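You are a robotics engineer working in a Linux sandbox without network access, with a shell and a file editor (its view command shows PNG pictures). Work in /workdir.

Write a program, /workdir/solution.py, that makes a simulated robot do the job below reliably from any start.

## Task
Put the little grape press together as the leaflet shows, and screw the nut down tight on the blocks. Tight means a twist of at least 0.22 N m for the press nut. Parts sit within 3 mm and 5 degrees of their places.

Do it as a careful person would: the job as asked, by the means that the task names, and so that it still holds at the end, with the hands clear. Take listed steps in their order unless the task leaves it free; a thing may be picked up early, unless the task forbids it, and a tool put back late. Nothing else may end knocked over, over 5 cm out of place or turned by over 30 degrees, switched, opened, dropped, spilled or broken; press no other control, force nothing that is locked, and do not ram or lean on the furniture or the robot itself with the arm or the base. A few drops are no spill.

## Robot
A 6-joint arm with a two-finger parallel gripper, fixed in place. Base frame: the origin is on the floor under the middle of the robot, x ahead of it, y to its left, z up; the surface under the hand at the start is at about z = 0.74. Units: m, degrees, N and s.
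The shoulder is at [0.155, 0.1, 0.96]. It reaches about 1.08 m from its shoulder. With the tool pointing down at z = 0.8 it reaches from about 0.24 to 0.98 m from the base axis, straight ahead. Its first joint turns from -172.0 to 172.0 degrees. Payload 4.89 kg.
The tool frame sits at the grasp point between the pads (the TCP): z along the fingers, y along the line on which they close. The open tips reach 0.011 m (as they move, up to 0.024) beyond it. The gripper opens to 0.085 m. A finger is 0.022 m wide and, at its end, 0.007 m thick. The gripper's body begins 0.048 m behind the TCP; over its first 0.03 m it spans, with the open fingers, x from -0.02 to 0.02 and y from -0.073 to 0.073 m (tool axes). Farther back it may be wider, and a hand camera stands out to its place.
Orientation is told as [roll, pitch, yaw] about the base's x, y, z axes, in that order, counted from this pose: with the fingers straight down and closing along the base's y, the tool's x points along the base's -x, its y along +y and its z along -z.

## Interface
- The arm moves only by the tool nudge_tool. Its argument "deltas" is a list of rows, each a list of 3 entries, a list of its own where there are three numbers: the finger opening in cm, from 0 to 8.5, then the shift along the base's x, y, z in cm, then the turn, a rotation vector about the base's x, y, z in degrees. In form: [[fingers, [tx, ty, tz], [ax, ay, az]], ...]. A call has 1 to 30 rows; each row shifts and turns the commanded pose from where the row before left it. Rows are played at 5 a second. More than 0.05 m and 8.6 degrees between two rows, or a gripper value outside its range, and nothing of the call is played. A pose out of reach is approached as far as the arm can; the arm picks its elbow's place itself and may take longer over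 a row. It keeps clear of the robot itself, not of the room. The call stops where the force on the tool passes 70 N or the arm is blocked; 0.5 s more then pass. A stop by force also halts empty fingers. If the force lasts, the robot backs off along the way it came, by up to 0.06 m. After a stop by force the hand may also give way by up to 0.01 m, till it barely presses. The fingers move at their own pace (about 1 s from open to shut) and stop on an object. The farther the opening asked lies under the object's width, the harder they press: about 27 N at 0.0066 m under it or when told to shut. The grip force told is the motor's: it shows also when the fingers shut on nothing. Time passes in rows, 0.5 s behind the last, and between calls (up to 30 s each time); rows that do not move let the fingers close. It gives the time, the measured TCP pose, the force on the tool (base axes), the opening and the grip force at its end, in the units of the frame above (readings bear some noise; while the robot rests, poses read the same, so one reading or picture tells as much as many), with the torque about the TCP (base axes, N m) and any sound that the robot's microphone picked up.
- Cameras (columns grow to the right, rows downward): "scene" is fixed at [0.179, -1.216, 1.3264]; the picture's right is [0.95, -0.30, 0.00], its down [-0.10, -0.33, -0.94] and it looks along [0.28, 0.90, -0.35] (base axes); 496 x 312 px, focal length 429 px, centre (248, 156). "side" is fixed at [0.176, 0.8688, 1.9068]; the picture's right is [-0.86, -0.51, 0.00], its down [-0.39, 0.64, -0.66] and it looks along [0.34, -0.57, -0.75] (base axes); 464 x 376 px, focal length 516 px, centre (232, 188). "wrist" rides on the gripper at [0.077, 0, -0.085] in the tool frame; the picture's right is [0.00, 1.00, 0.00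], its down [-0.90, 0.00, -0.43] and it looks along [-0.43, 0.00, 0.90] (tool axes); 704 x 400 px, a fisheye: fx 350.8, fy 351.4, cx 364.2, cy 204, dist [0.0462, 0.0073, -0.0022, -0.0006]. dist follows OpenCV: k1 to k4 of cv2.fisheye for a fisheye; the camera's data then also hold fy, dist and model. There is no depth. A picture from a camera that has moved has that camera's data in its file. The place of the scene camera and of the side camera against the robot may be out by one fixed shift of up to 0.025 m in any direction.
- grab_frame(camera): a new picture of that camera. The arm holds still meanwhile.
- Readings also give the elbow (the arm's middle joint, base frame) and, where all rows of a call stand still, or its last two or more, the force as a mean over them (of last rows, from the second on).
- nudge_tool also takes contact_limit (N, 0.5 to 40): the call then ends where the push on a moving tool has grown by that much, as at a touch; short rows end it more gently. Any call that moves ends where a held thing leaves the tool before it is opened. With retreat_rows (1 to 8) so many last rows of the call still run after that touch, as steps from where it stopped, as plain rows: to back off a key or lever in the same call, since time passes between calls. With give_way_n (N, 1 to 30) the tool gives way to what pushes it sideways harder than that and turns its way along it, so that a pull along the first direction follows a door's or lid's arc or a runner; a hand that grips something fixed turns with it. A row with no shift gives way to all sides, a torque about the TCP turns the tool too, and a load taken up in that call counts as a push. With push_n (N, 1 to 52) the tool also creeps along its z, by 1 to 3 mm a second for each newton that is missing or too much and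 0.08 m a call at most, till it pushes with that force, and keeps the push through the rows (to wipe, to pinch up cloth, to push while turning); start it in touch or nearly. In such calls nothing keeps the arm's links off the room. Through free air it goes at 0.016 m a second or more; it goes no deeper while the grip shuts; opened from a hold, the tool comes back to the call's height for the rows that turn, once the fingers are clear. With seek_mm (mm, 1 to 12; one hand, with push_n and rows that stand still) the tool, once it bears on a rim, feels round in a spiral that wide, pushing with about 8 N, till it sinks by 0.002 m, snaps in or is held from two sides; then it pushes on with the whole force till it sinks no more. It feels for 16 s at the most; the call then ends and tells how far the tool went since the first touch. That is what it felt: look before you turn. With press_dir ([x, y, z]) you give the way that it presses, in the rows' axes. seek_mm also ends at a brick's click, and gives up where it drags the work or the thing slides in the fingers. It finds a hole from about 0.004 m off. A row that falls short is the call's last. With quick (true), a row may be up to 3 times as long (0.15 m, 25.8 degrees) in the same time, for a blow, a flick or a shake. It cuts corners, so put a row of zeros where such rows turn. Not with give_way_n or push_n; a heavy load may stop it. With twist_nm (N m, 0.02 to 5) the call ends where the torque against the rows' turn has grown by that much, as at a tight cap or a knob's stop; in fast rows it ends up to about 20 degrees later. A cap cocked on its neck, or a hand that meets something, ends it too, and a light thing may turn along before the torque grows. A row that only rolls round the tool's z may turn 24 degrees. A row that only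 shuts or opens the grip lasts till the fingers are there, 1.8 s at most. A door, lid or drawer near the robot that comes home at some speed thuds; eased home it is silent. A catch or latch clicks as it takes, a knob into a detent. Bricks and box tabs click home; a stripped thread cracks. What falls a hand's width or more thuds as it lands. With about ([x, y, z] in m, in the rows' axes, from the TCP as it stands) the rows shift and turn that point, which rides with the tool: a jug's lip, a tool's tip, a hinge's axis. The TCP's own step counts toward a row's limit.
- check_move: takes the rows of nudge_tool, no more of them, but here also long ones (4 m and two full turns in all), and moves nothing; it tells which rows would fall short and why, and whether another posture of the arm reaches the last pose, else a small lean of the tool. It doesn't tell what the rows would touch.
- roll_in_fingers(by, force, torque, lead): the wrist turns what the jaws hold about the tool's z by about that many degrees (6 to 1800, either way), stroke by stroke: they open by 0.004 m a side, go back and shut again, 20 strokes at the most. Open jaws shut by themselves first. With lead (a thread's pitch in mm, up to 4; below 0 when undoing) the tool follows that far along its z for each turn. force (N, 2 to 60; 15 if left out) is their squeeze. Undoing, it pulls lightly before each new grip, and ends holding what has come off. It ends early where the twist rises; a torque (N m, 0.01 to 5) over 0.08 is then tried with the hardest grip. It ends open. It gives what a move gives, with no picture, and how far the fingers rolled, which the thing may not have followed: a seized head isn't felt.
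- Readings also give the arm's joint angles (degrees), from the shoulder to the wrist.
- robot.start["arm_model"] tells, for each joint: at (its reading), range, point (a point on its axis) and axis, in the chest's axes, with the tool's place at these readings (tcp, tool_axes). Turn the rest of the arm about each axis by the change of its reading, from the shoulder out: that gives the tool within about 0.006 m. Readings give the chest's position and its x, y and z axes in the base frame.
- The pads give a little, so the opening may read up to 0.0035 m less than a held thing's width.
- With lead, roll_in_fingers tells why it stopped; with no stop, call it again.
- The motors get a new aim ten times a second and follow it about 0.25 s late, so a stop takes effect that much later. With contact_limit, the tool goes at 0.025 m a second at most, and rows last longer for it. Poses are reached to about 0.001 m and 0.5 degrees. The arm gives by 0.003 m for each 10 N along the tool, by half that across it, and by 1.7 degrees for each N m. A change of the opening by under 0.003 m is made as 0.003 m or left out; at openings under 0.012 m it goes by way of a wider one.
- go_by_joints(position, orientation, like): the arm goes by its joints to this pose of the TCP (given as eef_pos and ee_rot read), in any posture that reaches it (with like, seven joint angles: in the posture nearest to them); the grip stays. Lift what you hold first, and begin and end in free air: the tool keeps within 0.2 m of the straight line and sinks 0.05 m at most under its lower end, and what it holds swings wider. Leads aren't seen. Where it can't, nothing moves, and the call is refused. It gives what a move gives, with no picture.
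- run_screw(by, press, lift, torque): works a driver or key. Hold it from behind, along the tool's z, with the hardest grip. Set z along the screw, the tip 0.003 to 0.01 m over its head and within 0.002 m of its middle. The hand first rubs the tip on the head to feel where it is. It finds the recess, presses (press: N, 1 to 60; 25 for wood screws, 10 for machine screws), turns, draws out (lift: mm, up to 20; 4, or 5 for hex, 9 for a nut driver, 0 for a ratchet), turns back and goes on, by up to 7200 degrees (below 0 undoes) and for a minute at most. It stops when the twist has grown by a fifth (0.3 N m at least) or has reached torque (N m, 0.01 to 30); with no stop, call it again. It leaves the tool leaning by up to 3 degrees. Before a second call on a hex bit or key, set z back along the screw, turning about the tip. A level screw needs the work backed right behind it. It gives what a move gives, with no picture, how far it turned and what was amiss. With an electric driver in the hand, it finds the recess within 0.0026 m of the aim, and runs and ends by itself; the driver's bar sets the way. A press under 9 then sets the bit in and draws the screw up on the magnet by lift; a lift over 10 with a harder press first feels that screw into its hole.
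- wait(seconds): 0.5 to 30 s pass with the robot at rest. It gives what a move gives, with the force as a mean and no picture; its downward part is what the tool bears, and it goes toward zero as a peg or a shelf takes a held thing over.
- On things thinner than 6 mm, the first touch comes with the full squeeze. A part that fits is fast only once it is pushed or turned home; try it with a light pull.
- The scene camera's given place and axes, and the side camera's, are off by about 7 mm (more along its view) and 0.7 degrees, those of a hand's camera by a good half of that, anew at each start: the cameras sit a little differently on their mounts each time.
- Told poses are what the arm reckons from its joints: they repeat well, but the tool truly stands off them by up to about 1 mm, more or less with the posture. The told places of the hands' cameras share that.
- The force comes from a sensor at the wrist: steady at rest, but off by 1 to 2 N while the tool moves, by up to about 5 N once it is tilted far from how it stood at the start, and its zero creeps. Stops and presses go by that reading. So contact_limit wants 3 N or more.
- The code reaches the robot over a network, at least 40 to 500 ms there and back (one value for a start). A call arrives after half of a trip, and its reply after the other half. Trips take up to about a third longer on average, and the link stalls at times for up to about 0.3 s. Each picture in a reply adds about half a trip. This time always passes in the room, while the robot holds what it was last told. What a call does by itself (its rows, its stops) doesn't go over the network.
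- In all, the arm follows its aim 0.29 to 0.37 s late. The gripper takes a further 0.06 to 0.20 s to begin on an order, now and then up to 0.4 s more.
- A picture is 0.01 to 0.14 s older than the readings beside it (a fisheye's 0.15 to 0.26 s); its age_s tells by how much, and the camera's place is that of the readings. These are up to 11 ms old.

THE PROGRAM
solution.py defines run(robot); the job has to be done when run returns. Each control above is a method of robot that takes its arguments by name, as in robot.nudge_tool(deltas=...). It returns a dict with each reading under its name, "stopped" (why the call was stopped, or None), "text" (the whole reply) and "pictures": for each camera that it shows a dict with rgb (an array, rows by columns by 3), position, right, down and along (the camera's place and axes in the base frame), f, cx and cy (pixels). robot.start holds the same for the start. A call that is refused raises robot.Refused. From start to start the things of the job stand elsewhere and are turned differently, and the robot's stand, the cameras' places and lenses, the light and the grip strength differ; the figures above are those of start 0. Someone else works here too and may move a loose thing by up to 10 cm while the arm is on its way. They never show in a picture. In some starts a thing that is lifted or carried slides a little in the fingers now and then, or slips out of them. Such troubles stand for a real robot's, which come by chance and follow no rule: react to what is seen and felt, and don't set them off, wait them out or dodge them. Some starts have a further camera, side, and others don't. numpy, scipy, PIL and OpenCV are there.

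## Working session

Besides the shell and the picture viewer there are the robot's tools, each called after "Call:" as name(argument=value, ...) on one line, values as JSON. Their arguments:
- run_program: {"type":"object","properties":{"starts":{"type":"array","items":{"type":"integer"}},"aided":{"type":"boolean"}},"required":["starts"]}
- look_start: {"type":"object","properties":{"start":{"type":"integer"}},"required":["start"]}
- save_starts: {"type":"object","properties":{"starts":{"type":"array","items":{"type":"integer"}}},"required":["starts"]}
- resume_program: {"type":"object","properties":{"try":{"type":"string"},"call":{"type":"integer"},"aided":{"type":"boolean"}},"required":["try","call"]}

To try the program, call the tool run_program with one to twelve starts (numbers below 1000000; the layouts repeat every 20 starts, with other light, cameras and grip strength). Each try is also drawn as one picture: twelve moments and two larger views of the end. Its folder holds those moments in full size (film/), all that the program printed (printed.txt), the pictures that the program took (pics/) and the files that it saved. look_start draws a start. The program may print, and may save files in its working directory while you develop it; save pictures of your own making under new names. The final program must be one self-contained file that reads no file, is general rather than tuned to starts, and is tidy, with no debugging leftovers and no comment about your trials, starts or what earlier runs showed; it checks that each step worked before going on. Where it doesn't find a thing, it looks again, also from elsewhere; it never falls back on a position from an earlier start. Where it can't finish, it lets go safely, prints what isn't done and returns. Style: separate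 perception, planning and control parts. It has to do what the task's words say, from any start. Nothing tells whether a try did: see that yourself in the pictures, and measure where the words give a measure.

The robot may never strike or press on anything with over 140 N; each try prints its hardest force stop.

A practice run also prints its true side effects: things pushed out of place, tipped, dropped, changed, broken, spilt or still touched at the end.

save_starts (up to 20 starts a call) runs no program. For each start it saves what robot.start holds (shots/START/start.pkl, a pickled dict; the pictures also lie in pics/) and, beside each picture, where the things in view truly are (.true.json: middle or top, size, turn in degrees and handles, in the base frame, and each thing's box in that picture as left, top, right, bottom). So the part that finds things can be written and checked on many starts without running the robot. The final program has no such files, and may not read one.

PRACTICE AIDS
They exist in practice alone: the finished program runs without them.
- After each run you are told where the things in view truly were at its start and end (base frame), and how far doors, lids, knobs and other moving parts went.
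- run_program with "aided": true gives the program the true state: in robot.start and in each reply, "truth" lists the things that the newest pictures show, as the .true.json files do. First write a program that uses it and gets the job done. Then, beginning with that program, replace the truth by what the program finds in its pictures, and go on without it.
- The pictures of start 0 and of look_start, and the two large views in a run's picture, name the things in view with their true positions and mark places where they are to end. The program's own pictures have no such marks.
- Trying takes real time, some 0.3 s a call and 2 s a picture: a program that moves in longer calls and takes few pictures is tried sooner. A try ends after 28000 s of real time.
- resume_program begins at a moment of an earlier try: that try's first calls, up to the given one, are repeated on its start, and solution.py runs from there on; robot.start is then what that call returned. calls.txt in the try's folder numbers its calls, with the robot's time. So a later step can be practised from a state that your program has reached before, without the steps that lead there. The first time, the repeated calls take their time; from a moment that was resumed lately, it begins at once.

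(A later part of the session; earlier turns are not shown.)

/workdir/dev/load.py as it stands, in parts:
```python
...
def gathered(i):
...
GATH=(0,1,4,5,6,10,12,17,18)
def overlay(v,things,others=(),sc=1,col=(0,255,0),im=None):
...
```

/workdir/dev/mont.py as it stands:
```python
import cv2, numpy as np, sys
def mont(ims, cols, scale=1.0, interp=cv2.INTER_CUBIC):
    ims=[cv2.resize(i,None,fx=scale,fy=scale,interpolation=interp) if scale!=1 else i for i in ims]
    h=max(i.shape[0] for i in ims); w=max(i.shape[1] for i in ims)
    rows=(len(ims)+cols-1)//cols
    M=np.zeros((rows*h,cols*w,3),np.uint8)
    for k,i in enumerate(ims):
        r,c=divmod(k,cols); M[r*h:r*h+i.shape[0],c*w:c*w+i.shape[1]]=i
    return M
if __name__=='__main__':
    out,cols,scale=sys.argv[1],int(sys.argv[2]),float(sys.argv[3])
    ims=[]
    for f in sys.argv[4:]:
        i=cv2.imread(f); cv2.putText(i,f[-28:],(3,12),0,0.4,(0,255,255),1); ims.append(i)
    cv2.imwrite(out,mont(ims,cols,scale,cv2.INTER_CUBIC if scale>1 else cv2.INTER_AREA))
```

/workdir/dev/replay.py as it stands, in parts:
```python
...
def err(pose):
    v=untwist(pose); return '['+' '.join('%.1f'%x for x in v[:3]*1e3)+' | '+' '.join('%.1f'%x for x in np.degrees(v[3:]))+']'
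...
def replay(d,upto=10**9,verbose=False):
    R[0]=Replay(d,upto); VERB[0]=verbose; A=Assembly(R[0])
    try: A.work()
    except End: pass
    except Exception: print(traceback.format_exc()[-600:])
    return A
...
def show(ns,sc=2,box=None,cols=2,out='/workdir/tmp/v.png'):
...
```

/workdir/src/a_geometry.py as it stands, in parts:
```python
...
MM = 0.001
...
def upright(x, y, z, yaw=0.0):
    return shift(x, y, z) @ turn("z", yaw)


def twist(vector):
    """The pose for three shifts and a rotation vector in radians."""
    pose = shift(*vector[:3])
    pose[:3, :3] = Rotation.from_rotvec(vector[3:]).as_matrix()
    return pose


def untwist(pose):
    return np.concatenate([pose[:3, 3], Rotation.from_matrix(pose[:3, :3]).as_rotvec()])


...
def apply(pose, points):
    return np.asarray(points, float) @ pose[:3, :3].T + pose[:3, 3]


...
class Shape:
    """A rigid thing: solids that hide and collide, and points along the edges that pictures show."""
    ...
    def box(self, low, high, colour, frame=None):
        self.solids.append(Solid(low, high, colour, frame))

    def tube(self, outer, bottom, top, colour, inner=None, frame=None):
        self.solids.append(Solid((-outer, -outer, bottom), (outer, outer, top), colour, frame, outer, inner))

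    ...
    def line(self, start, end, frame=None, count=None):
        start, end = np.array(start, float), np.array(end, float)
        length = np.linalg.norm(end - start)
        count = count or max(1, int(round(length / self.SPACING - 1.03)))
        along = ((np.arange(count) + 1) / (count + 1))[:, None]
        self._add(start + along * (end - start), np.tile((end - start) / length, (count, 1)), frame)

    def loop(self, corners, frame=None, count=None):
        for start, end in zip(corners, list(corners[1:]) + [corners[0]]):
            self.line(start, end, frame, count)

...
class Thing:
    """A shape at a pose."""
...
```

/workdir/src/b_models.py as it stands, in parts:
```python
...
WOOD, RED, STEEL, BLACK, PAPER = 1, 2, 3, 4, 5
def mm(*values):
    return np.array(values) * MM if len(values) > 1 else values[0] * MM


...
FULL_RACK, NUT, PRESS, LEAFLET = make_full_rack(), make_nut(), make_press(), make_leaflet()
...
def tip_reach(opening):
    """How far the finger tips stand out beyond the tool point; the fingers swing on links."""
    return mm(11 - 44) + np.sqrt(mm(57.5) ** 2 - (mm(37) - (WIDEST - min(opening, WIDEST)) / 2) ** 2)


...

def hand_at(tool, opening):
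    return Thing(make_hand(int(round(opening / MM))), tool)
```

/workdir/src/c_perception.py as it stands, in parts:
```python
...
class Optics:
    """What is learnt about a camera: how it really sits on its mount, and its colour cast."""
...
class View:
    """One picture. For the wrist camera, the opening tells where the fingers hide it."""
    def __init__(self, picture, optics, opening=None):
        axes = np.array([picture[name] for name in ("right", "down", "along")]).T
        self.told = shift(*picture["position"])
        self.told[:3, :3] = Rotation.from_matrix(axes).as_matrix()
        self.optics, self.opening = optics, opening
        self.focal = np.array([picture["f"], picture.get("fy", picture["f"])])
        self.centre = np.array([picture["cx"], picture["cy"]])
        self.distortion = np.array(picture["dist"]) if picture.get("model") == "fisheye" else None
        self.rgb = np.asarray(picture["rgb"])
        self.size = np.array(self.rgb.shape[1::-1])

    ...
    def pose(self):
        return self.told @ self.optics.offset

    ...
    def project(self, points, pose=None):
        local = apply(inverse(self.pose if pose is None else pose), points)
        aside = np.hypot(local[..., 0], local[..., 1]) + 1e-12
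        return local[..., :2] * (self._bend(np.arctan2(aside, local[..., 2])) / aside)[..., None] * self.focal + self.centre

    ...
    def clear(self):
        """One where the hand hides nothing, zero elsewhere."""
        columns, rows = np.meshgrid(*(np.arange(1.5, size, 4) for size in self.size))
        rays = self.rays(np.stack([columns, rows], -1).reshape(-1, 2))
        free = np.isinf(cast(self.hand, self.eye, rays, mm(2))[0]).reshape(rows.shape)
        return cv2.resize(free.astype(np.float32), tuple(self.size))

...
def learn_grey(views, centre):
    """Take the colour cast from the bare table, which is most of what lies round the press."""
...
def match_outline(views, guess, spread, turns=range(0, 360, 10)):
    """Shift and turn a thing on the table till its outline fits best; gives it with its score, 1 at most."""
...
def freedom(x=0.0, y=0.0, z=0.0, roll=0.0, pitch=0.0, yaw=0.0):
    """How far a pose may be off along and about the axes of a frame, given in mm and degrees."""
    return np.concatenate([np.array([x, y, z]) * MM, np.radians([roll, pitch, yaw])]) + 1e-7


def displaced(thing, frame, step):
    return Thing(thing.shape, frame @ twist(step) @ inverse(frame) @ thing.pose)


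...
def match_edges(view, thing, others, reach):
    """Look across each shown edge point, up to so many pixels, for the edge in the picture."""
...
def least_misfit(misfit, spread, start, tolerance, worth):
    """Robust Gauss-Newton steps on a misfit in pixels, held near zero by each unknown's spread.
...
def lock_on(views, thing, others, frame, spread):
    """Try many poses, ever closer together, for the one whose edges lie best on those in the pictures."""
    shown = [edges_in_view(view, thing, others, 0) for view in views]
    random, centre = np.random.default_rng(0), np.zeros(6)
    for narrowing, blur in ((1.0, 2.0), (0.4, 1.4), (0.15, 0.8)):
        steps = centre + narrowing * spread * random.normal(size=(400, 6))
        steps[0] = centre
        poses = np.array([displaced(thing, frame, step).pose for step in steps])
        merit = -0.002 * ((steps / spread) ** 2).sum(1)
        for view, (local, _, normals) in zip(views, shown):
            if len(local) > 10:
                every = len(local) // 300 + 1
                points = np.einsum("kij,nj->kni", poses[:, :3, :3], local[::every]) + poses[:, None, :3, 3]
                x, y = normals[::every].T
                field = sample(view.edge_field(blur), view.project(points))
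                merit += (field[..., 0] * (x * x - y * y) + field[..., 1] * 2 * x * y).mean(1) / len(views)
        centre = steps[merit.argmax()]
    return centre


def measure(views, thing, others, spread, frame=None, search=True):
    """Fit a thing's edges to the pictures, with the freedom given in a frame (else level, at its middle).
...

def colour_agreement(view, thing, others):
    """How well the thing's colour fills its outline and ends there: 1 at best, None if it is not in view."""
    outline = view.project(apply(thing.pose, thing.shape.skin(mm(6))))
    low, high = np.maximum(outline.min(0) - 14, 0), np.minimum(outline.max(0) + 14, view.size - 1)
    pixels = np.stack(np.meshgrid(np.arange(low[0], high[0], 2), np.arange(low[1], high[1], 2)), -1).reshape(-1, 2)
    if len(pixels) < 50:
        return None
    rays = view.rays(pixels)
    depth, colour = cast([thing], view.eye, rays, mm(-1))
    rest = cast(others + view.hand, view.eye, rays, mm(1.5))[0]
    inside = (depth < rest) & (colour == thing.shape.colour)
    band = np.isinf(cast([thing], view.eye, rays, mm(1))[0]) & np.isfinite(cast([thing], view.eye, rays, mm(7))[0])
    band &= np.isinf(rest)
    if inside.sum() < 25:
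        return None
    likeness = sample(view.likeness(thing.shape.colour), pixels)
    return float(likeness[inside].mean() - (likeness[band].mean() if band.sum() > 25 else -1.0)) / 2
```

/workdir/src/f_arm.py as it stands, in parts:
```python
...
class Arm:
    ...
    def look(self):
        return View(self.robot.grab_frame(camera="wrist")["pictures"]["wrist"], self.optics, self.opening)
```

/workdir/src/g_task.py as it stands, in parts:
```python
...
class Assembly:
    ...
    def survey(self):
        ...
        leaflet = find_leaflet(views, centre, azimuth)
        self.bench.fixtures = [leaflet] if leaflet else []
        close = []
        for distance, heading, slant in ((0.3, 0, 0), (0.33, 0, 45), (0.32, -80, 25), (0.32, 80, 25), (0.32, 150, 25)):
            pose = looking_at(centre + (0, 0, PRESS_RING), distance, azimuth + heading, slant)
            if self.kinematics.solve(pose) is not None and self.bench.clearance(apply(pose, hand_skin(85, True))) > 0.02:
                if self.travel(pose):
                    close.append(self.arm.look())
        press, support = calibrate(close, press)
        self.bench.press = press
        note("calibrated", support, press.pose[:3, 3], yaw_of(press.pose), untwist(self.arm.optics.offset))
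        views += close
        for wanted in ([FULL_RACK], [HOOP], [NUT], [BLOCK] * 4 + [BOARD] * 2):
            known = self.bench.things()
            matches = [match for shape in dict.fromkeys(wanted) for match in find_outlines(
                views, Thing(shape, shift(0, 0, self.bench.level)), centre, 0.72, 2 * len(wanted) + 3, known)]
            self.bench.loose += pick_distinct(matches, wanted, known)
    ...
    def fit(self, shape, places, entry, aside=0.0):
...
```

```bash
cd /workdir && sed -n '94,100p;173,186p;200,206p' runs/012_start1/log.txt | cut -c1-150; cat > /tmp/t.py <<'E'
exec(open('/workdir/dev/replay.py').read())
A=replay('012_start1')
show([136,143,227,229,251,258],sc=1,cols=2)
E
python3 /tmp/t.py >/dev/null
```

```text
133 plan stave 6.053 [-17.0 0.0 84.0 | 0.0 0.0 0.0]
136 pick stave 0.764 0.4331 [-0.2 1.2 -0.1 | 0.0 0.0 1.7]
138   down [-0.6 -0.1 0.1 | -0.1 -0.3 0.1] None
139   shut 0.01 38.9 [0.2, 0.4, 0.7]
140 !! nudge_tool stopped in row 4: the held thing left the tool; the commanded pose is now the measured one []
142   wide 0.4667 [1.7 0.0 1.4 | -0.0 5.5 0.0]
142   sight 0.1 [-0.2 0.0 1.5 | -0.0 5.8 0.0] 0.9465 [0.3 0.0 -0.0 | 0.0 0.0 -0.0]
219 plan stave 2.225 [6.0 0.0 80.0 | 0.0 0.0 0.0]
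221 pick stave 0.8857 0.518 [-0.3 0.7 -0.0 | 0.0 0.0 -0.8]
223   down [-0.4 0.1 0.7 | 0.1 0.1 0.2] None
224   shut 0.01 38.3 [0.6, 0.4, 1.0]
227   wide 0.6491 [2.7 -0.0 4.0 | -0.0 3.2 -0.0]
227   sight 0.4828 [1.7 -0.0 3.3 | -0.0 3.1 -0.0] 0.8519 [0.1 0.1 0.3 | 0.0 0.0 -0.0]
229   wide 0.6842 [1.3 -0.0 -1.3 | -0.0 1.3 -0.0]
229   sight 0.5345 [1.6 -0.0 3.3 | -0.0 3.1 -0.0] 0.8364 [0.3 -0.2 -0.3 | 0.0 0.0 -0.0]
229   above [0.2 0.2 25.5 | 0.2 0.0 0.2]
230   touch [-0.2 -0.3 20.1 | 0.1 0.0 0.1] stopped in row 8: the force on the tool changed by as much as was asked; the commanded pose now lies on the
231   seek [1.4 -0.3 20.0 | 0.0 0.4 0.7] None [-2.2, -1.1, 8.2] chest axes: [[1.0, 0.0, 0.0002], [0.0, 1.0, 0.0], [-0.0002, 0.0, 1.0]]
232   wide 0.5263 [0.3 0.0 -1.1 | -0.0 -1.9 0.0]
232   sight 0.4821 [1.5 -0.0 3.1 | -0.0 3.1 -0.0] 0.8451 [-0.0 0.1 -0.0 | 0.0 0.0 0.0]
232   seated [1.7 0.2 20.2 | 0.1 0.3 0.7]
249 plan hoop 2.827 [0.0 70.3 17.0 | 0.0 0.0 0.0]
251 pick hoop 0.8548 0.9742 [-1.4 1.9 0.3 | 0.0 0.0 -0.0]
253   down [-0.5 -0.3 -8.6 | 0.0 -0.1 0.2] stopped in row 7: the force on the tool changed by as much as was asked; the commanded pose now lies on the
254   shut 0 29 [0.8, -0.8, 4.7]
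255 !! nudge_tool stopped in row 3: the held thing left the tool; the commanded pose is now the measured one []
257   wide 0.2609 [0.2 0.2 2.1 | -14.1 -1.1 0.3]
257   sight 0.2 [1.5 -0.0 10.6 | 0.0 0.5 0.3] 0.6807 [0.0 0.1 -0.4 | 0.0 0.0 0.1]Traceback (most recent call last):
  File "/tmp/t.py", line 3, in <module>
    show([136,143,227,229,251,258],sc=1,cols=2)
    ~~~~^^^^^^^^^^^^^^^^^^^^^^^^^^^^^^^^^^^^^^^
  File "<string>", line 40, in show
AttributeError: 'NoneType' object has no attribute 'copy'
```

View /workdir/tmp/v.png

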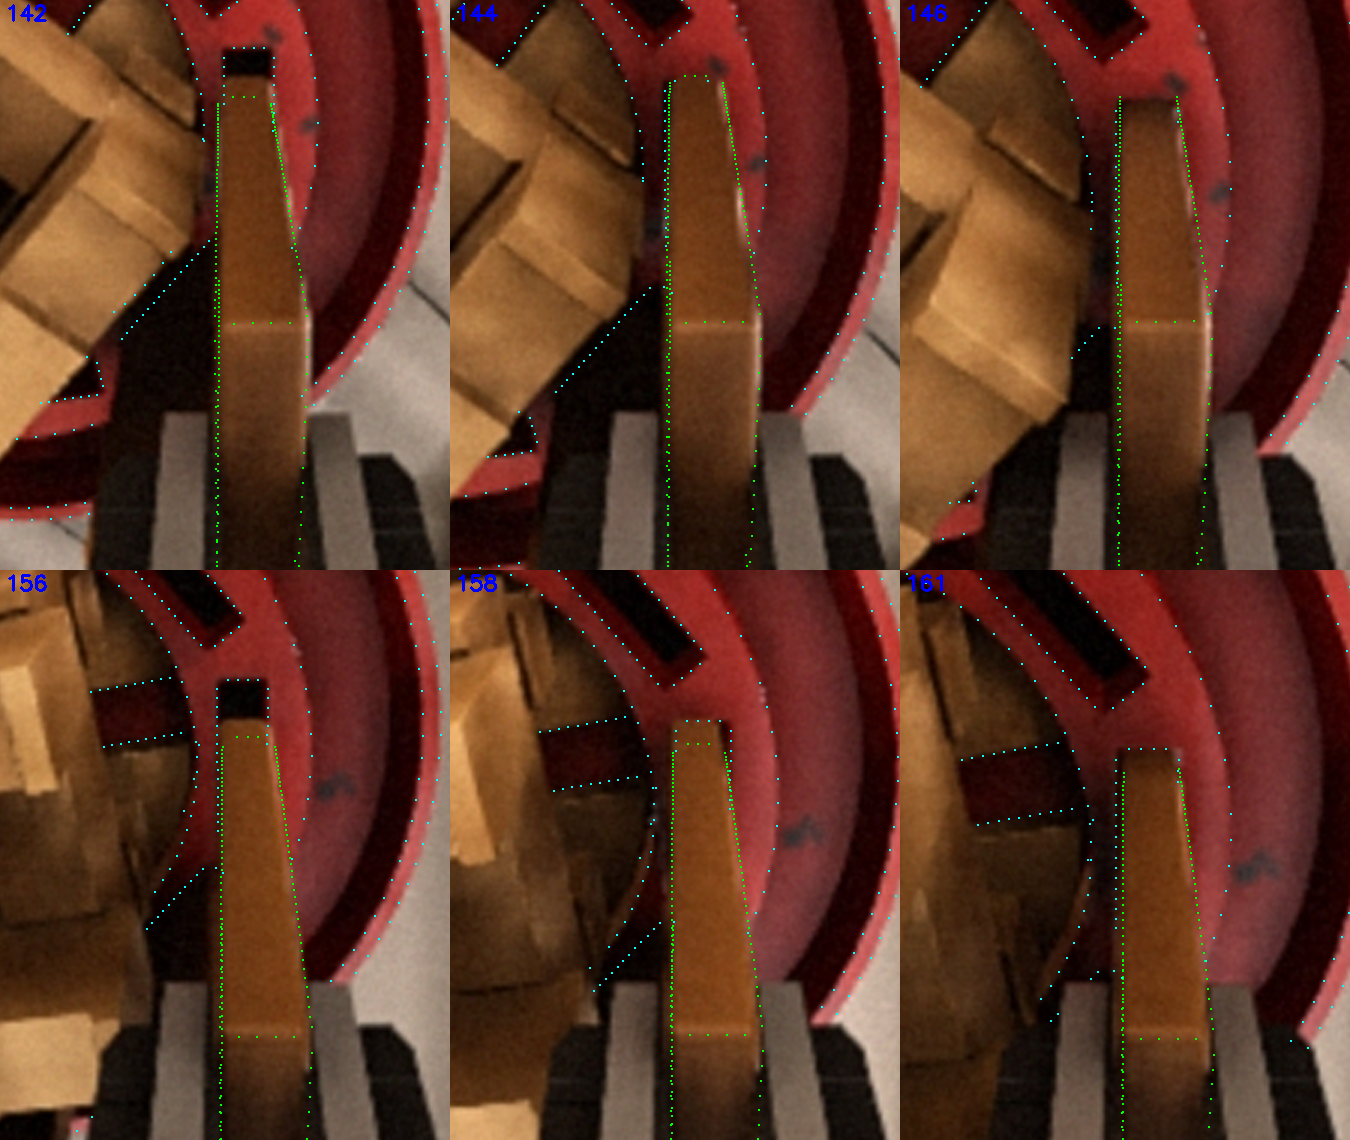

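```bash
cd /workdir && cat > /tmp/t.py <<'E'
exec(open('/workdir/dev/replay.py').read())
A=replay('012_start1')
print(sorted({m[0] for m in MEAS})[-30:])
show([136,142,227,229,251,257],sc=1,cols=2)
E
python3 /tmp/t.py | tail -3
```

```text
[158, 160, 164, 170, 172, 174, 178, 184, 186, 188, 193, 199, 201, 203, 207, 213, 215, 217, 221, 227, 229, 232, 236, 243, 245, 247, 251, 257, 259, 261]
```

View /workdir/tmp/v.png

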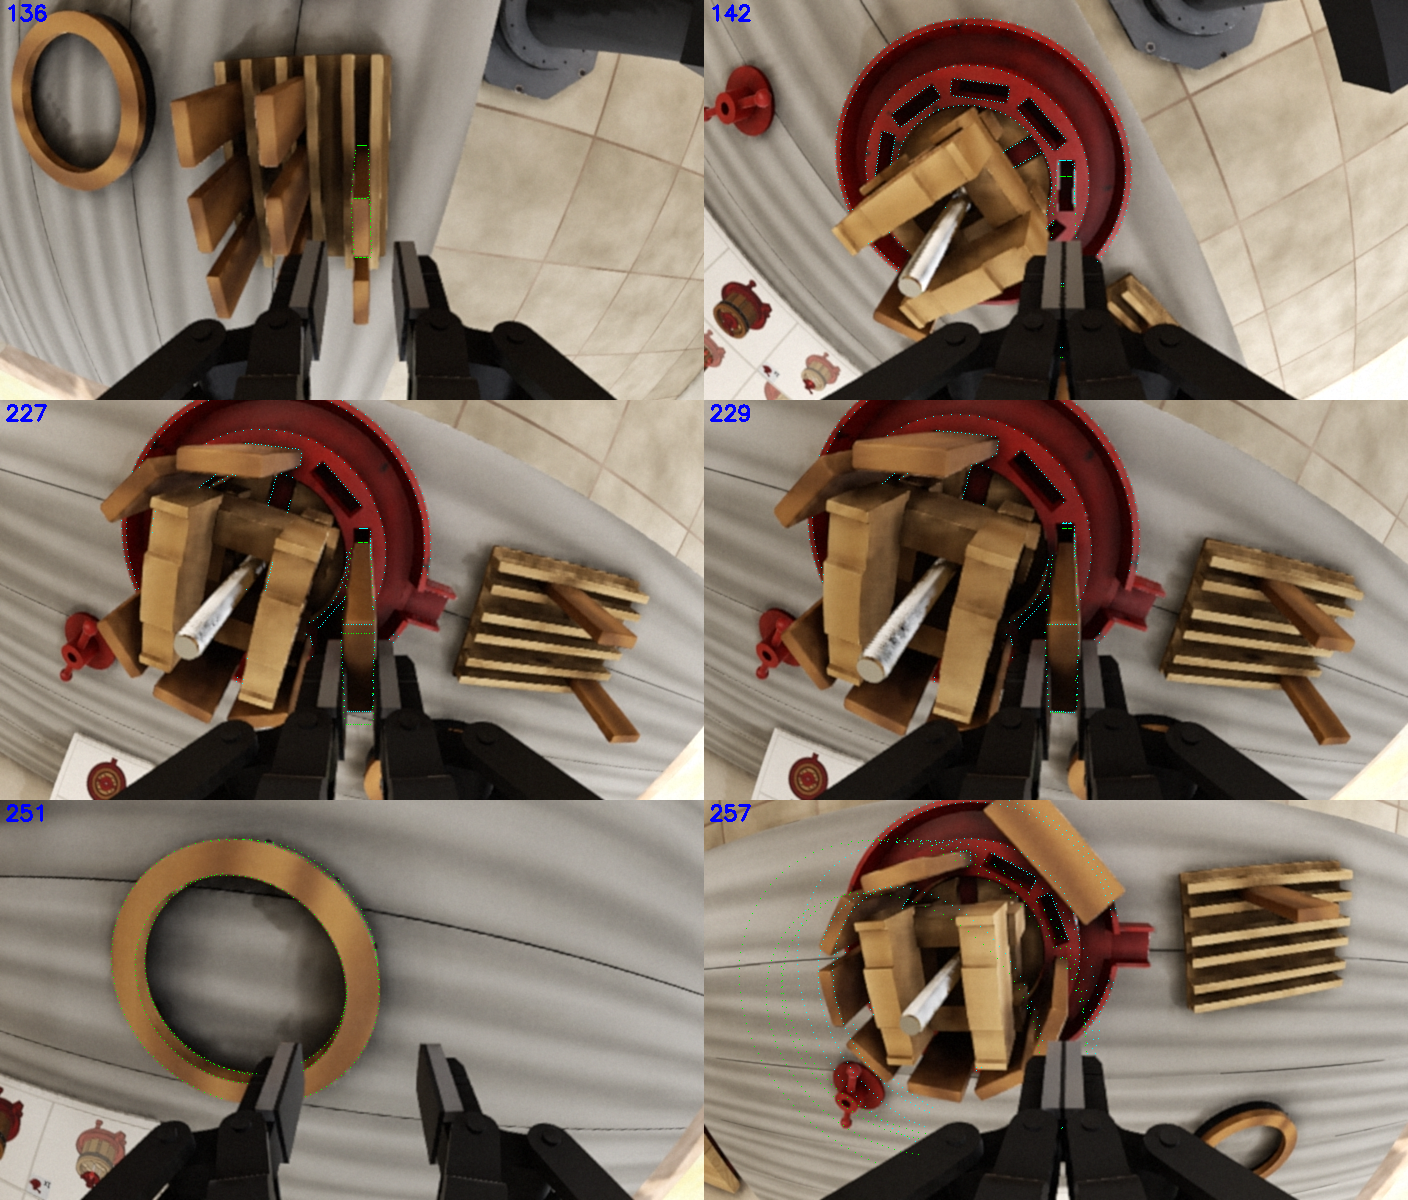

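```bash
cd /workdir && cat > /tmp/t.py <<'E'
exec(open('/workdir/dev/replay.py').read())
A=replay('012_start0',125)
ims=[]
for n in (43,59,104,118):
    m=[m for m in MEAS if m[0]==n][0]
    im=overlay(m[1][0],[m[2]],m[1][0].hand,2,(0,255,0),None)[100:700,380:1080].copy(); ims.append(im)
cv2.imwrite('/workdir/tmp/v.png',mont(ims,2))
E
python3 /tmp/t.py | tail -3; cat dev/load.py | head -40
```

```text
import glob,sys,pickle,json,time
sys.path.insert(0,'/workdir/dev')
from mont import mont
for _f in sorted(glob.glob('/workdir/src/[a-y]_*.py')): exec(compile(open(_f).read(),_f,'exec'))
def gathered(i):
    f=glob.glob(f'/workdir/runs/00[79]_start{i}/gather.pkl')[0]; out,tr=pickle.load(open(f,'rb')); o=Optics(); V={}
    for p in out:
        p['rgb']=cv2.imdecode(p['rgb'],1); V.setdefault(p['tag'],[]).append(View(p,o,p['opening']))
    T={}
    for t in tr:
        pose=upright(*t['centre'][:2],.74,t['yaw'])
        if t['name']=='grape press': T.setdefault(PRESS,[]).append(pose@shift(0,.013))
        if t['name']=='half board': T.setdefault(BOARD,[]).append(pose@shift(0,-.031))
        if t['name']=='notched block': T.setdefault(BLOCK,[]).append(pose)
        if t['name']=='oak stave': T.setdefault(STAVE,[]).append(pose@shift(0,0,.008))
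    if i==17: V['press']=V['press'][1:]
    return V,T,o
GATH=(0,1,4,5,6,10,12,17,18)
def overlay(v,things,others=(),sc=1,col=(0,255,0),im=None):
    if im is None: im=cv2.resize(v.rgb[:,:,::-1],None,fx=sc,fy=sc,interpolation=cv2.INTER_CUBIC)
    for th in things:
        P=apply(th.pose,th.shape.edges(apply(inverse(th.pose),v.eye))[0]); d=np.linalg.norm(P-v.eye,axis=1)
        ok=cast(list(things)+list(others),v.eye,(P-v.eye)/d[:,None],-.0007)[0]>d
        for p in v.project(P[ok]):
            x,y=np.round((p+.5)*sc-.5).astype(int)
            if 0<=x<im.shape[1] and 0<=y<im.shape[0]:
                im[y,x]=col
                if sc>=2: im[y:y+2,x:x+2]=col
    return im
```

View /workdir/tmp/v.png

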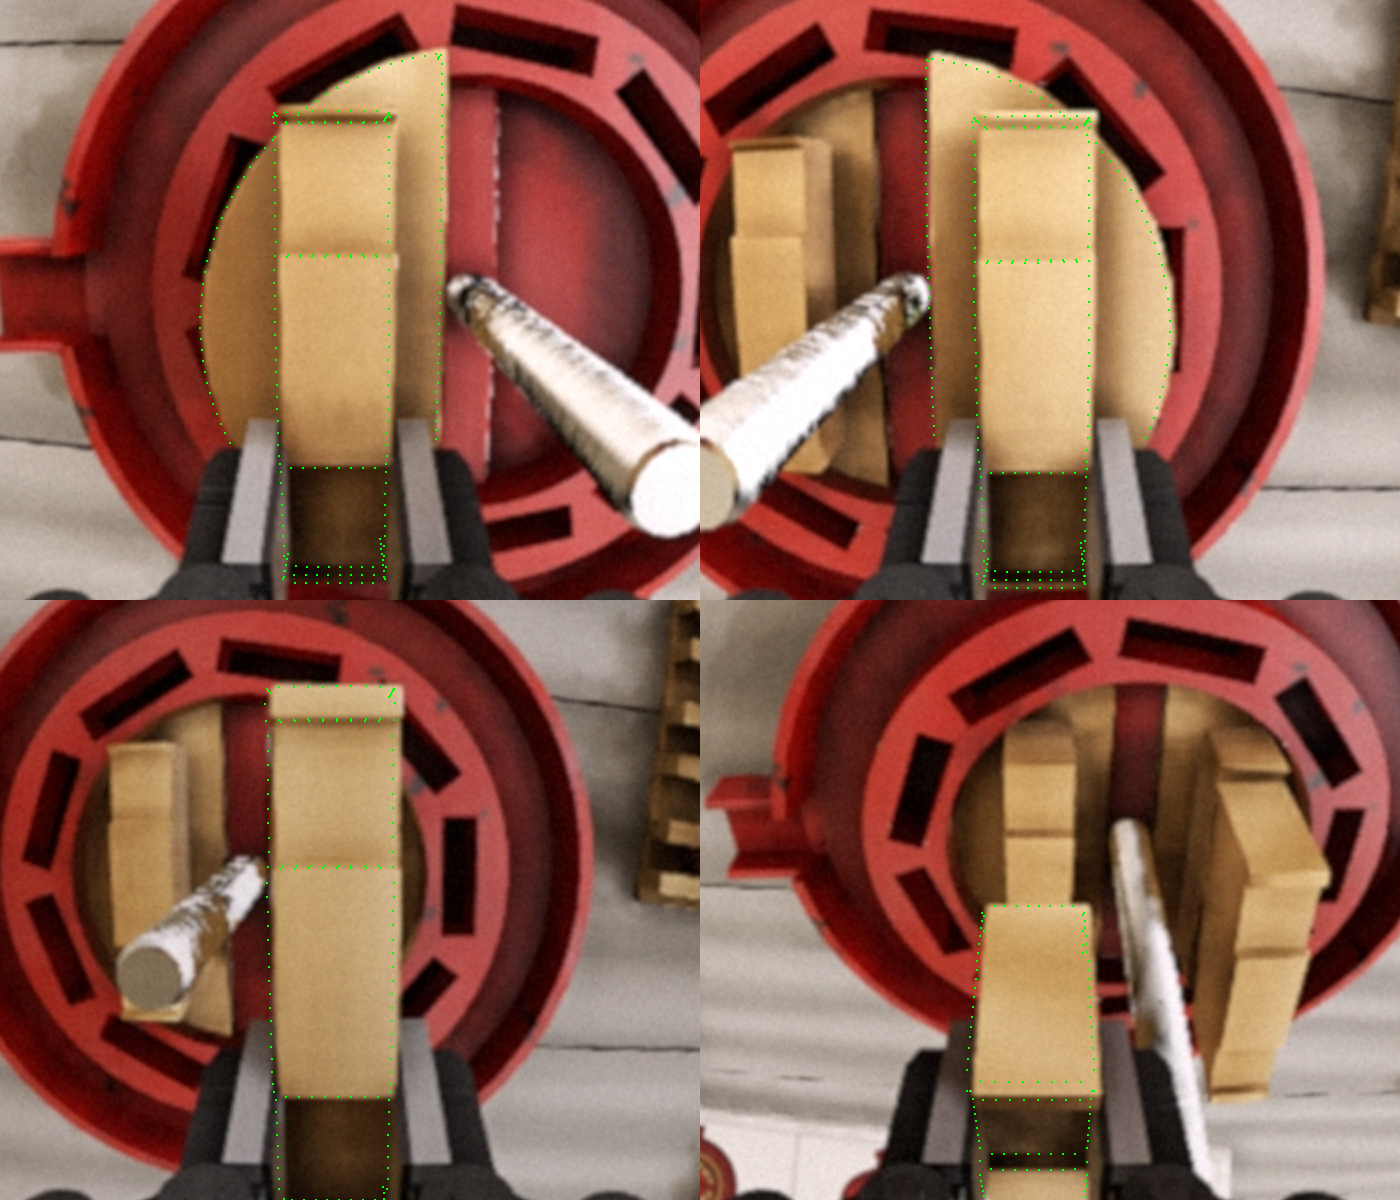

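```bash
cd /workdir && cat > /tmp/t.py <<'E'
exec(open('/workdir/dev/replay.py').read())
ims=[]
for d in ('012_start0','012_start3','012_start1'):
    A=replay(d,36)
    m=[m for m in MEAS if m[2].shape is PRESS][-3]
    v=m[1][0]; print(d,v.opening,err(A.arm.optics.offset),A.bench.press.pose[2,3])
    S=Shape('pads'); half=v.opening/2; tip=tip_reach(v.opening)
    for s in (1,-1):
        S.loop([(.011,s*half,tip),(.011,s*(half+.007),tip),(.011,s*(half+.007),tip-.0375),(.011,s*half,tip-.0375)])
        S.loop([(.011,s*half,tip),(-.011,s*half,tip),(-.011,s*half,tip-.0375),(.011,s*half,tip-.0375)])
        S.box((-.001,half+.003,-.02),(.001,half+.004,-.019),BLACK)
    im=overlay(v,[Thing(S,v.tool)],[],3)
    ims.append(np.hstack([im[690:1150,450:850],im[690:1150,1340:1740]]))
cv2.imwrite('/workdir/tmp/v.png',cv2.convertScaleAbs(mont(ims[:2],1),alpha=1.3))
E
python3 /tmp/t.py | tail -3
```

```text
012_start0 0.0853 [2.2 -3.8 3.2 | 0.3 0.3 0.1] 0.7380779878307367
012_start3 0.0851 [-4.5 -1.5 -1.9 | -0.0 0.1 0.0] 0.7397612470987746
012_start1 0.0853 [2.0 1.7 3.3 | 0.0 -0.0 -0.1] 0.7389187279421949
```

View /workdir/tmp/v.png

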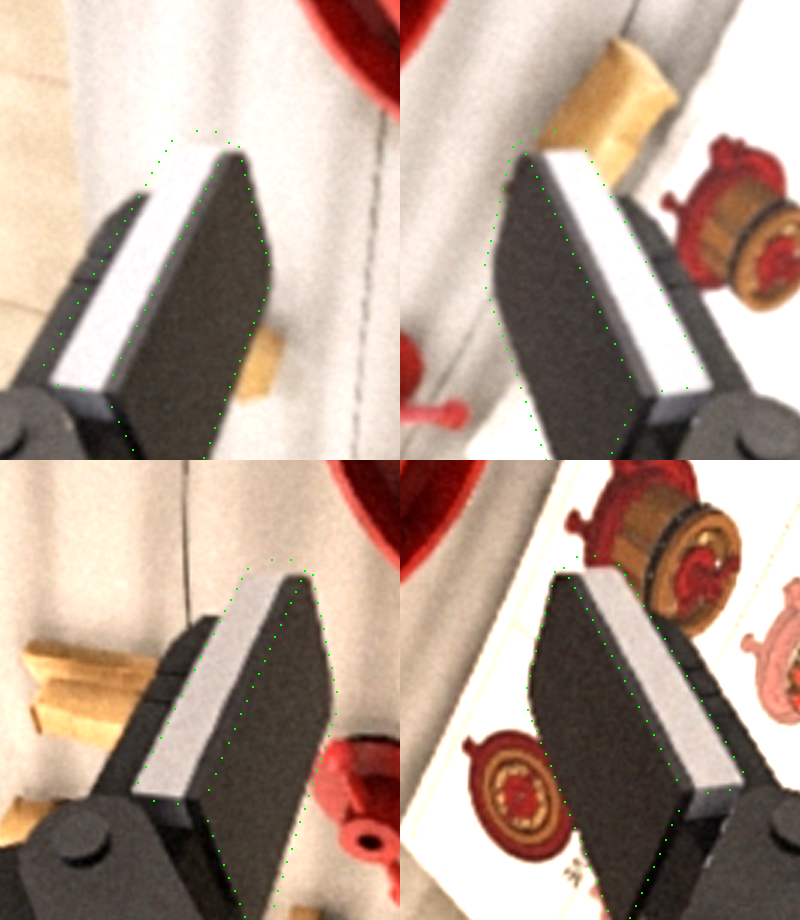

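```bash
cd /workdir && python3 - <<'E'
p='src/c_perception.py'; s=open(p).read()
s=s.replace("        self.optics, self.opening = optics, opening\n","        self.picture, self.optics, self.opening = picture, optics, opening\n")
open(p,'w').write(s)
E
cat > dev/o_pads.py <<'E'
exec(open('/workdir/dev/replay.py').read())
from scipy.optimize import least_squares
DATA=[]
try: DATA=pickle.load(open('/workdir/tmp/pads_data.pkl','rb'))
except Exception:
    for i in GATH:
        V,T,o=gathered(i); learn_grey(V['press'][:1],T[PRESS][0][:3,3])
        press,sup=calibrate(V['press'],Thing(PRESS,T[PRESS][0]))
        vs=[v for v in V['survey']+V['press'] if v.opening>.084]
        DATA.append((f'g{i}',[v.picture for v in V['press']],[v.opening for v in V['press']],np.mean([v.rgb for v in vs],0),np.mean([v.opening for v in vs]),press.pose,o.offset,o.grey))
    for d in ('012_start0','012_start1','012_start3','012_start6'):
        _c=calibrate; keep=[]
        def calibrate(views,press):
            r=_c(views,press); keep.extend([views,r[0].pose.copy()]); return r
        A=replay(d,35); calibrate=_c
        vs=keep[0]; pics=[cv2.imdecode(c[2]['pictures']['wrist']['rgb'],1) for c in R[0].calls[:34] if c[0]=='grab_frame']
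        DATA.append((d,[v.picture for v in vs],[v.opening for v in vs],np.mean(pics,0),np.mean([v.opening for v in vs]),keep[1],A.arm.optics.offset,A.arm.optics.grey))
    pickle.dump(DATA,open('/workdir/tmp/pads_data.pkl','wb'))
def pads(d,opening):
    xf,yi,yo,zr,zt,xb,zi,y0=np.array(d)*MM; half=opening/2; S=Shape('pads')
    for s in (1,-1):
        S.line((xf,s*(half+yi),zr),(xf,s*(half+yi),zt),count=16)
        S.line((xf,s*(half+yo),zr),(xf,s*(half+yo),-.004),count=10)
        S.line((xf,s*(half+yi),zr),(xf,s*(half+yo),zr),count=5)
        S.line((xb,s*(half+y0),-.02),(xb,s*(half+y0),zi),count=12)
        S.line((-.009,s*(half+y0),zi),(.009,s*(half+y0),zi),count=10)
    S.box((0,0,-1.01),(.001,.001,-1),BLACK); return S
if __name__=='__main__':
  dims=np.array([10.5,1.7,7.2,-26.5,10.5,-11,10.5,0]); runs=[]
  for name,pics,ops,mean,op,pp,off,grey in DATA:
    o=Optics(); o.offset=off; o.grey=grey
    runs.append(dict(name=name,views=[View(p,o,q) for p,q in zip(pics,ops)],still=View(dict(pics[0],rgb=mean),o),op=op,press=Thing(PRESS,pp),o=o,off0=off))
  for it in range(3):
    for r in runs:
        v=r['still']; th=Thing(pads(dims,r['op']),v.tool)
        seen,r['sup']=measure([v],th,[],freedom(2,2,3,.5,.5,.5),frame=v.tool,search=it==0)
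        loc,px,nm,_=match_edges(v,seen,[],3)
        r['pm']=(np.array([np.linalg.norm(th.shape.points-l,axis=1).argmin() for l in loc]),px,nm)
        r['m']=[tuple(a[::4] for a in match_edges(w,r['press'],[],2)[:3]) for w in r['views']]
    def res(x):
        out=[]; d=x[:8]
        for k,r in enumerate(runs):
            s=x[8+10*k:18+10*k]; off=twist(s[:6]*(1e-3,1e-3,1e-3,.01745,.01745,.01745)); pose=r['press'].pose@upright(*s[6:9]*1e-3,s[9])
            v=r['still']; idx,px,nm=r['pm']; P=apply(v.tool,pads(d,r['op']).points[idx])
            out.append(((v.project(P,v.told@off)-px)*nm).sum(1)*.7)
            for w,(loc,px,nm) in zip(r['views'],r['m']): out.append(((w.project(apply(pose,loc),w.told@off)-px)*nm).sum(1))
            out.append(s[:6]/(4,4,4,.5,.5,.5)); out.append([(pose[2,3]-.7397)/.0005])
        out.append([(d[0]-10.7)/.5,d[7]/.1,(d[5]+11)/.5,(d[4]-10.5)/.1])
        return np.concatenate(out)
    x0=np.concatenate([dims]+[np.concatenate([untwist(r['o'].offset)/(1e-3,1e-3,1e-3,.01745,.01745,.01745),np.zeros(4)]) for r in runs])
    x=least_squares(res,x0,loss='soft_l1',f_scale=.5,max_nfev=6).x; dims=x[:8]; print(np.round(dims,2))
    for k,r in enumerate(runs):
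        s=x[8+10*k:18+10*k]; r['o'].offset=twist(s[:6]*(1e-3,1e-3,1e-3,.01745,.01745,.01745)); r['press']=Thing(PRESS,r['press'].pose@upright(*s[6:9]*1e-3,s[9]))
  for r in runs:
    v=r['still']; idx,px,nm=r['pm']; e=((v.project(apply(v.tool,pads(dims,r['op']).points[idx]))-px)*nm).sum(1)
    print(r['name'],round(r['sup'],2),err(r['off0']),err(r['o'].offset),round(r['press'].pose[2,3],4),round(r['op'],4),'rms',round(float(np.median(abs(e))),2))
  print(np.round(np.mean([untwist(r['o'].offset) for r in runs],0)*1e3,2))
E
time python3 dev/o_pads.py
```

```text
[ 10.78   1.81   7.   -26.08  10.5  -10.57  10.91   0.03]
[ 10.98   1.61   6.83 -26.22  10.5  -10.58  10.95   0.04]
[ 11.01   1.56   6.79 -26.26  10.5  -10.6   10.94   0.03]
g0 0.98 [2.3 -4.8 3.1 | 0.1 0.4 0.1] [0.4 -4.7 3.2 | 0.1 0.7 -0.3] 0.7386 0.0853 rms 0.12
g1 0.99 [1.9 2.0 2.3 | 0.0 -0.0 0.0] [1.2 2.1 2.7 | 0.0 0.1 -0.3] 0.7399 0.0853 rms 0.11
g4 0.98 [2.5 2.1 5.1 | -0.1 -0.4 0.2] [1.1 1.6 5.7 | -0.1 -0.1 0.0] 0.74 0.0851 rms 0.24
g5 0.99 [2.0 0.6 2.4 | -0.4 0.2 0.5] [0.9 0.7 2.4 | -0.3 0.4 0.3] 0.7395 0.0852 rms 0.07
g6 0.99 [-1.6 0.8 -5.5 | 0.1 0.2 0.0] [-2.6 1.0 -5.3 | 0.1 0.4 -0.2] 0.738 0.085 rms 0.08
g10 1.0 [5.6 1.0 -0.5 | 0.3 0.3 0.1] [4.3 2.0 -1.0 | 0.5 0.6 -0.5] 0.7389 0.0851 rms 0.14
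g12 0.99 [-2.0 -2.2 6.0 | 0.2 -0.3 -0.1] [-2.9 -2.3 5.9 | 0.1 -0.1 -0.2] 0.739 0.0852 rms 0.13
g17 1.0 [-0.4 -2.8 -3.4 | -0.0 -0.1 0.2] [-0.8 -2.1 -3.5 | 0.1 -0.1 0.1] 0.739 0.0853 rms 0.07
g18 1.0 [0.4 0.3 7.3 | -0.5 -0.1 -0.5] [-0.3 0.1 7.1 | -0.5 0.1 -0.6] 0.7392 0.0851 rms 0.15
012_start0 0.98 [2.2 -3.8 3.2 | 0.3 0.3 0.1] [0.4 -4.6 3.3 | 0.1 0.7 -0.3] 0.7383 0.0853 rms 0.15
012_start1 1.0 [2.0 1.7 3.3 | 0.0 -0.0 -0.1] [1.1 2.1 2.9 | 0.1 0.1 -0.3] 0.7393 0.0853 rms 0.08
012_start3 1.0 [-4.5 -1.5 -1.9 | -0.0 0.1 0.0] [-4.1 -1.2 -2.0 | 0.0 0.0 -0.0] 0.7398 0.0851 rms 0.11
012_start6 0.99 [-1.4 0.9 -5.7 | 0.1 0.2 -0.1] [-2.8 1.0 -5.4 | 0.1 0.4 -0.2] 0.7384 0.085 rms 0.09
[-0.31 -0.34  1.24  0.44  4.23 -3.15]
real	1m26.537s
user	1m28.638s
sys	0m1.807s
```

```bash
cd /workdir && python3 - <<'E'
p='src/b_models.py'; s=open(p).read()
s=s.replace('''def hand_at(tool, opening):''','''def make_pads(opening):
    """The edges of the wide open fingers that stand out in every picture: light plates and dark rubber."""
    shape, half = Shape("pads"), opening / 2 / MM
    for side in (1, -1):
        rubber, plate, back = side * half, side * (half + 1.56), side * (half + 6.8)
        shape.line(mm(11, plate, -26.3), mm(11, plate, 10.5), count=16)
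        shape.line(mm(11, back, -26.3), mm(11, back, -4), count=10)
        shape.line(mm(11, plate, -26.3), mm(11, back, -26.3), count=5)
        shape.line(mm(-10.6, rubber, -20), mm(-10.6, rubber, 10.95), count=12)
        shape.line(mm(-9, rubber, 10.95), mm(9, rubber, 10.95), count=10)
    shape.tube(mm(40), mm(-190), mm(-150), BLACK)
    return shape


def hand_at(tool, opening):''')
open(p,'w').write(s)
p='src/c_perception.py'; s=open(p).read()
a=s.index("def calibrate("); b=s.index("def colour_agreement")
s=s[:a]+'''def adjust_camera(views, press, seen, pads=None):
    """Fit the camera's offset and the press's pose to the edges of the things as seen in each view."""
    optics, frame = views[0].optics, press.pose
    spread = np.concatenate([freedom(20, 20, 5, 0, 0, 10), freedom(4, 4, 4, 0.5, 0.5, 0.5)])
    step = np.concatenate([np.zeros(6), untwist(optics.offset)])
    for reach in (3, 2):
        matches = [match_edges(view, thing, [], reach) for view, thing in zip(views, seen)]

        def misfit(step):
            pose, offset = displaced(press, frame, step[:6]).pose, twist(step[6:])
            return np.concatenate([
                ((view.project(apply(view.tool if thing.shape is pads else pose, local), view.told @ offset) - pixels)
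                 * normals).sum(1) for view, thing, (local, pixels, normals, _) in zip(views, seen, matches)])

        for tolerance in (8.0, 2.0, 0.5):
            step = least_misfit(misfit, spread, step, tolerance, 500 * len(views))
        optics.offset, fitted = twist(step[6:]), displaced(press, frame, step[:6])
        seen = [Thing(pads, view.tool) if thing.shape is pads else fitted for view, thing in zip(views, seen)]
    return fitted, float(np.sum(np.abs(misfit(step)) < 0.8) / max(sum(match[3] for match in matches), 30))


def calibrate(views, others, press):
    """Find how the camera sits on the hand, from close views of the press and from the fingers in all views.

    Gives the press and the share of the edges that fit.
    """
    seen = [measure([view], match_outline([view], press, mm(15), [0])[0], [], freedom(2, 2, 4, 0, 0, 3))[0]
            for view in views]
    press = adjust_camera(views, press, seen)[0]
    blurred = View(dict(views[0].picture, rgb=np.mean([view.rgb for view in views + others], 0)), views[0].optics)
    pads = Thing(make_pads(np.mean([view.opening for view in views + others])), blurred.tool)
    pads = measure([blurred], pads, [], freedom(2, 2, 3, 0.5, 0.5, 0.5), blurred.tool)[0]
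    return adjust_camera(views + [blurred] * 2, press, [press] * len(views) + [pads] * 2, pads.shape)


'''+s[b:]
open(p,'w').write(s)
p='src/g_task.py'; s=open(p).read()
s=s.replace("calibrate(close, press)","calibrate(close, views, press)")
open(p,'w').write(s)
E
cat > /tmp/t.py <<'E'
exec(open('/workdir/dev/replay.py').read())
for d in ('012_start1','012_start3','012_start6','012_start0'):
    MEAS.clear(); A=replay(d,125)
    print(d,err(A.arm.optics.offset),A.bench.press.pose[2,3],[round(m[5],2) for m in MEAS if m[0]>36 and m[2].shape is not PRESS and m[6][0][0]<.001])
ims=[]
for n in (43,104):
    m=[m for m in MEAS if m[0]==n][0]
    im=overlay(m[1][0],[m[2]],m[1][0].hand,3,(0,255,0),None)[130:1030,760:1400].copy(); ims.append(im)
cv2.imwrite('/workdir/tmp/v.png',mont(ims,2))
E
python3 /tmp/t.py | tail -5
```

```text
012_start1 [1.1 2.1 2.9 | 0.1 0.1 -0.3] 0.739249200069971 []
012_start3 [-4.1 -1.1 -1.9 | 0.0 0.0 0.0] 0.740262934433558 [0.61, 0.76, 0.75, 0.73, 0.87, 0.7, 0.71, 0.73, 0.74, 0.56, 0.72, 0.73, 0.79, 0.78, 0.7, 0.65, 0.75, 0.79]
012_start6 [-2.7 1.1 -5.3 | 0.2 0.4 -0.2] 0.7383809535419912 [0.59, 0.63, 0.67, 0.68, 0.77, 0.6, 0.65, 0.6, 0.6, 0.53, 0.73, 0.75, 0.61, 0.64, 0.73, 0.65, 0.72, 0.71]
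012_start0 [0.5 -4.6 3.2 | 0.1 0.6 -0.2] 0.7388042934998071 [0.61, 0.53, 0.59, 0.57, 0.73, 0.63, 0.09, 0.34, 0.32, 0.22, 0.12]Traceback (most recent call last):
  File "/tmp/t.py", line 7, in <module>
    m=[m for m in MEAS if m[0]==n][0]
      ~~~~~~~~~~~~~~~~~~~~~~~~~~~~^^^
IndexError: list index out of range
```

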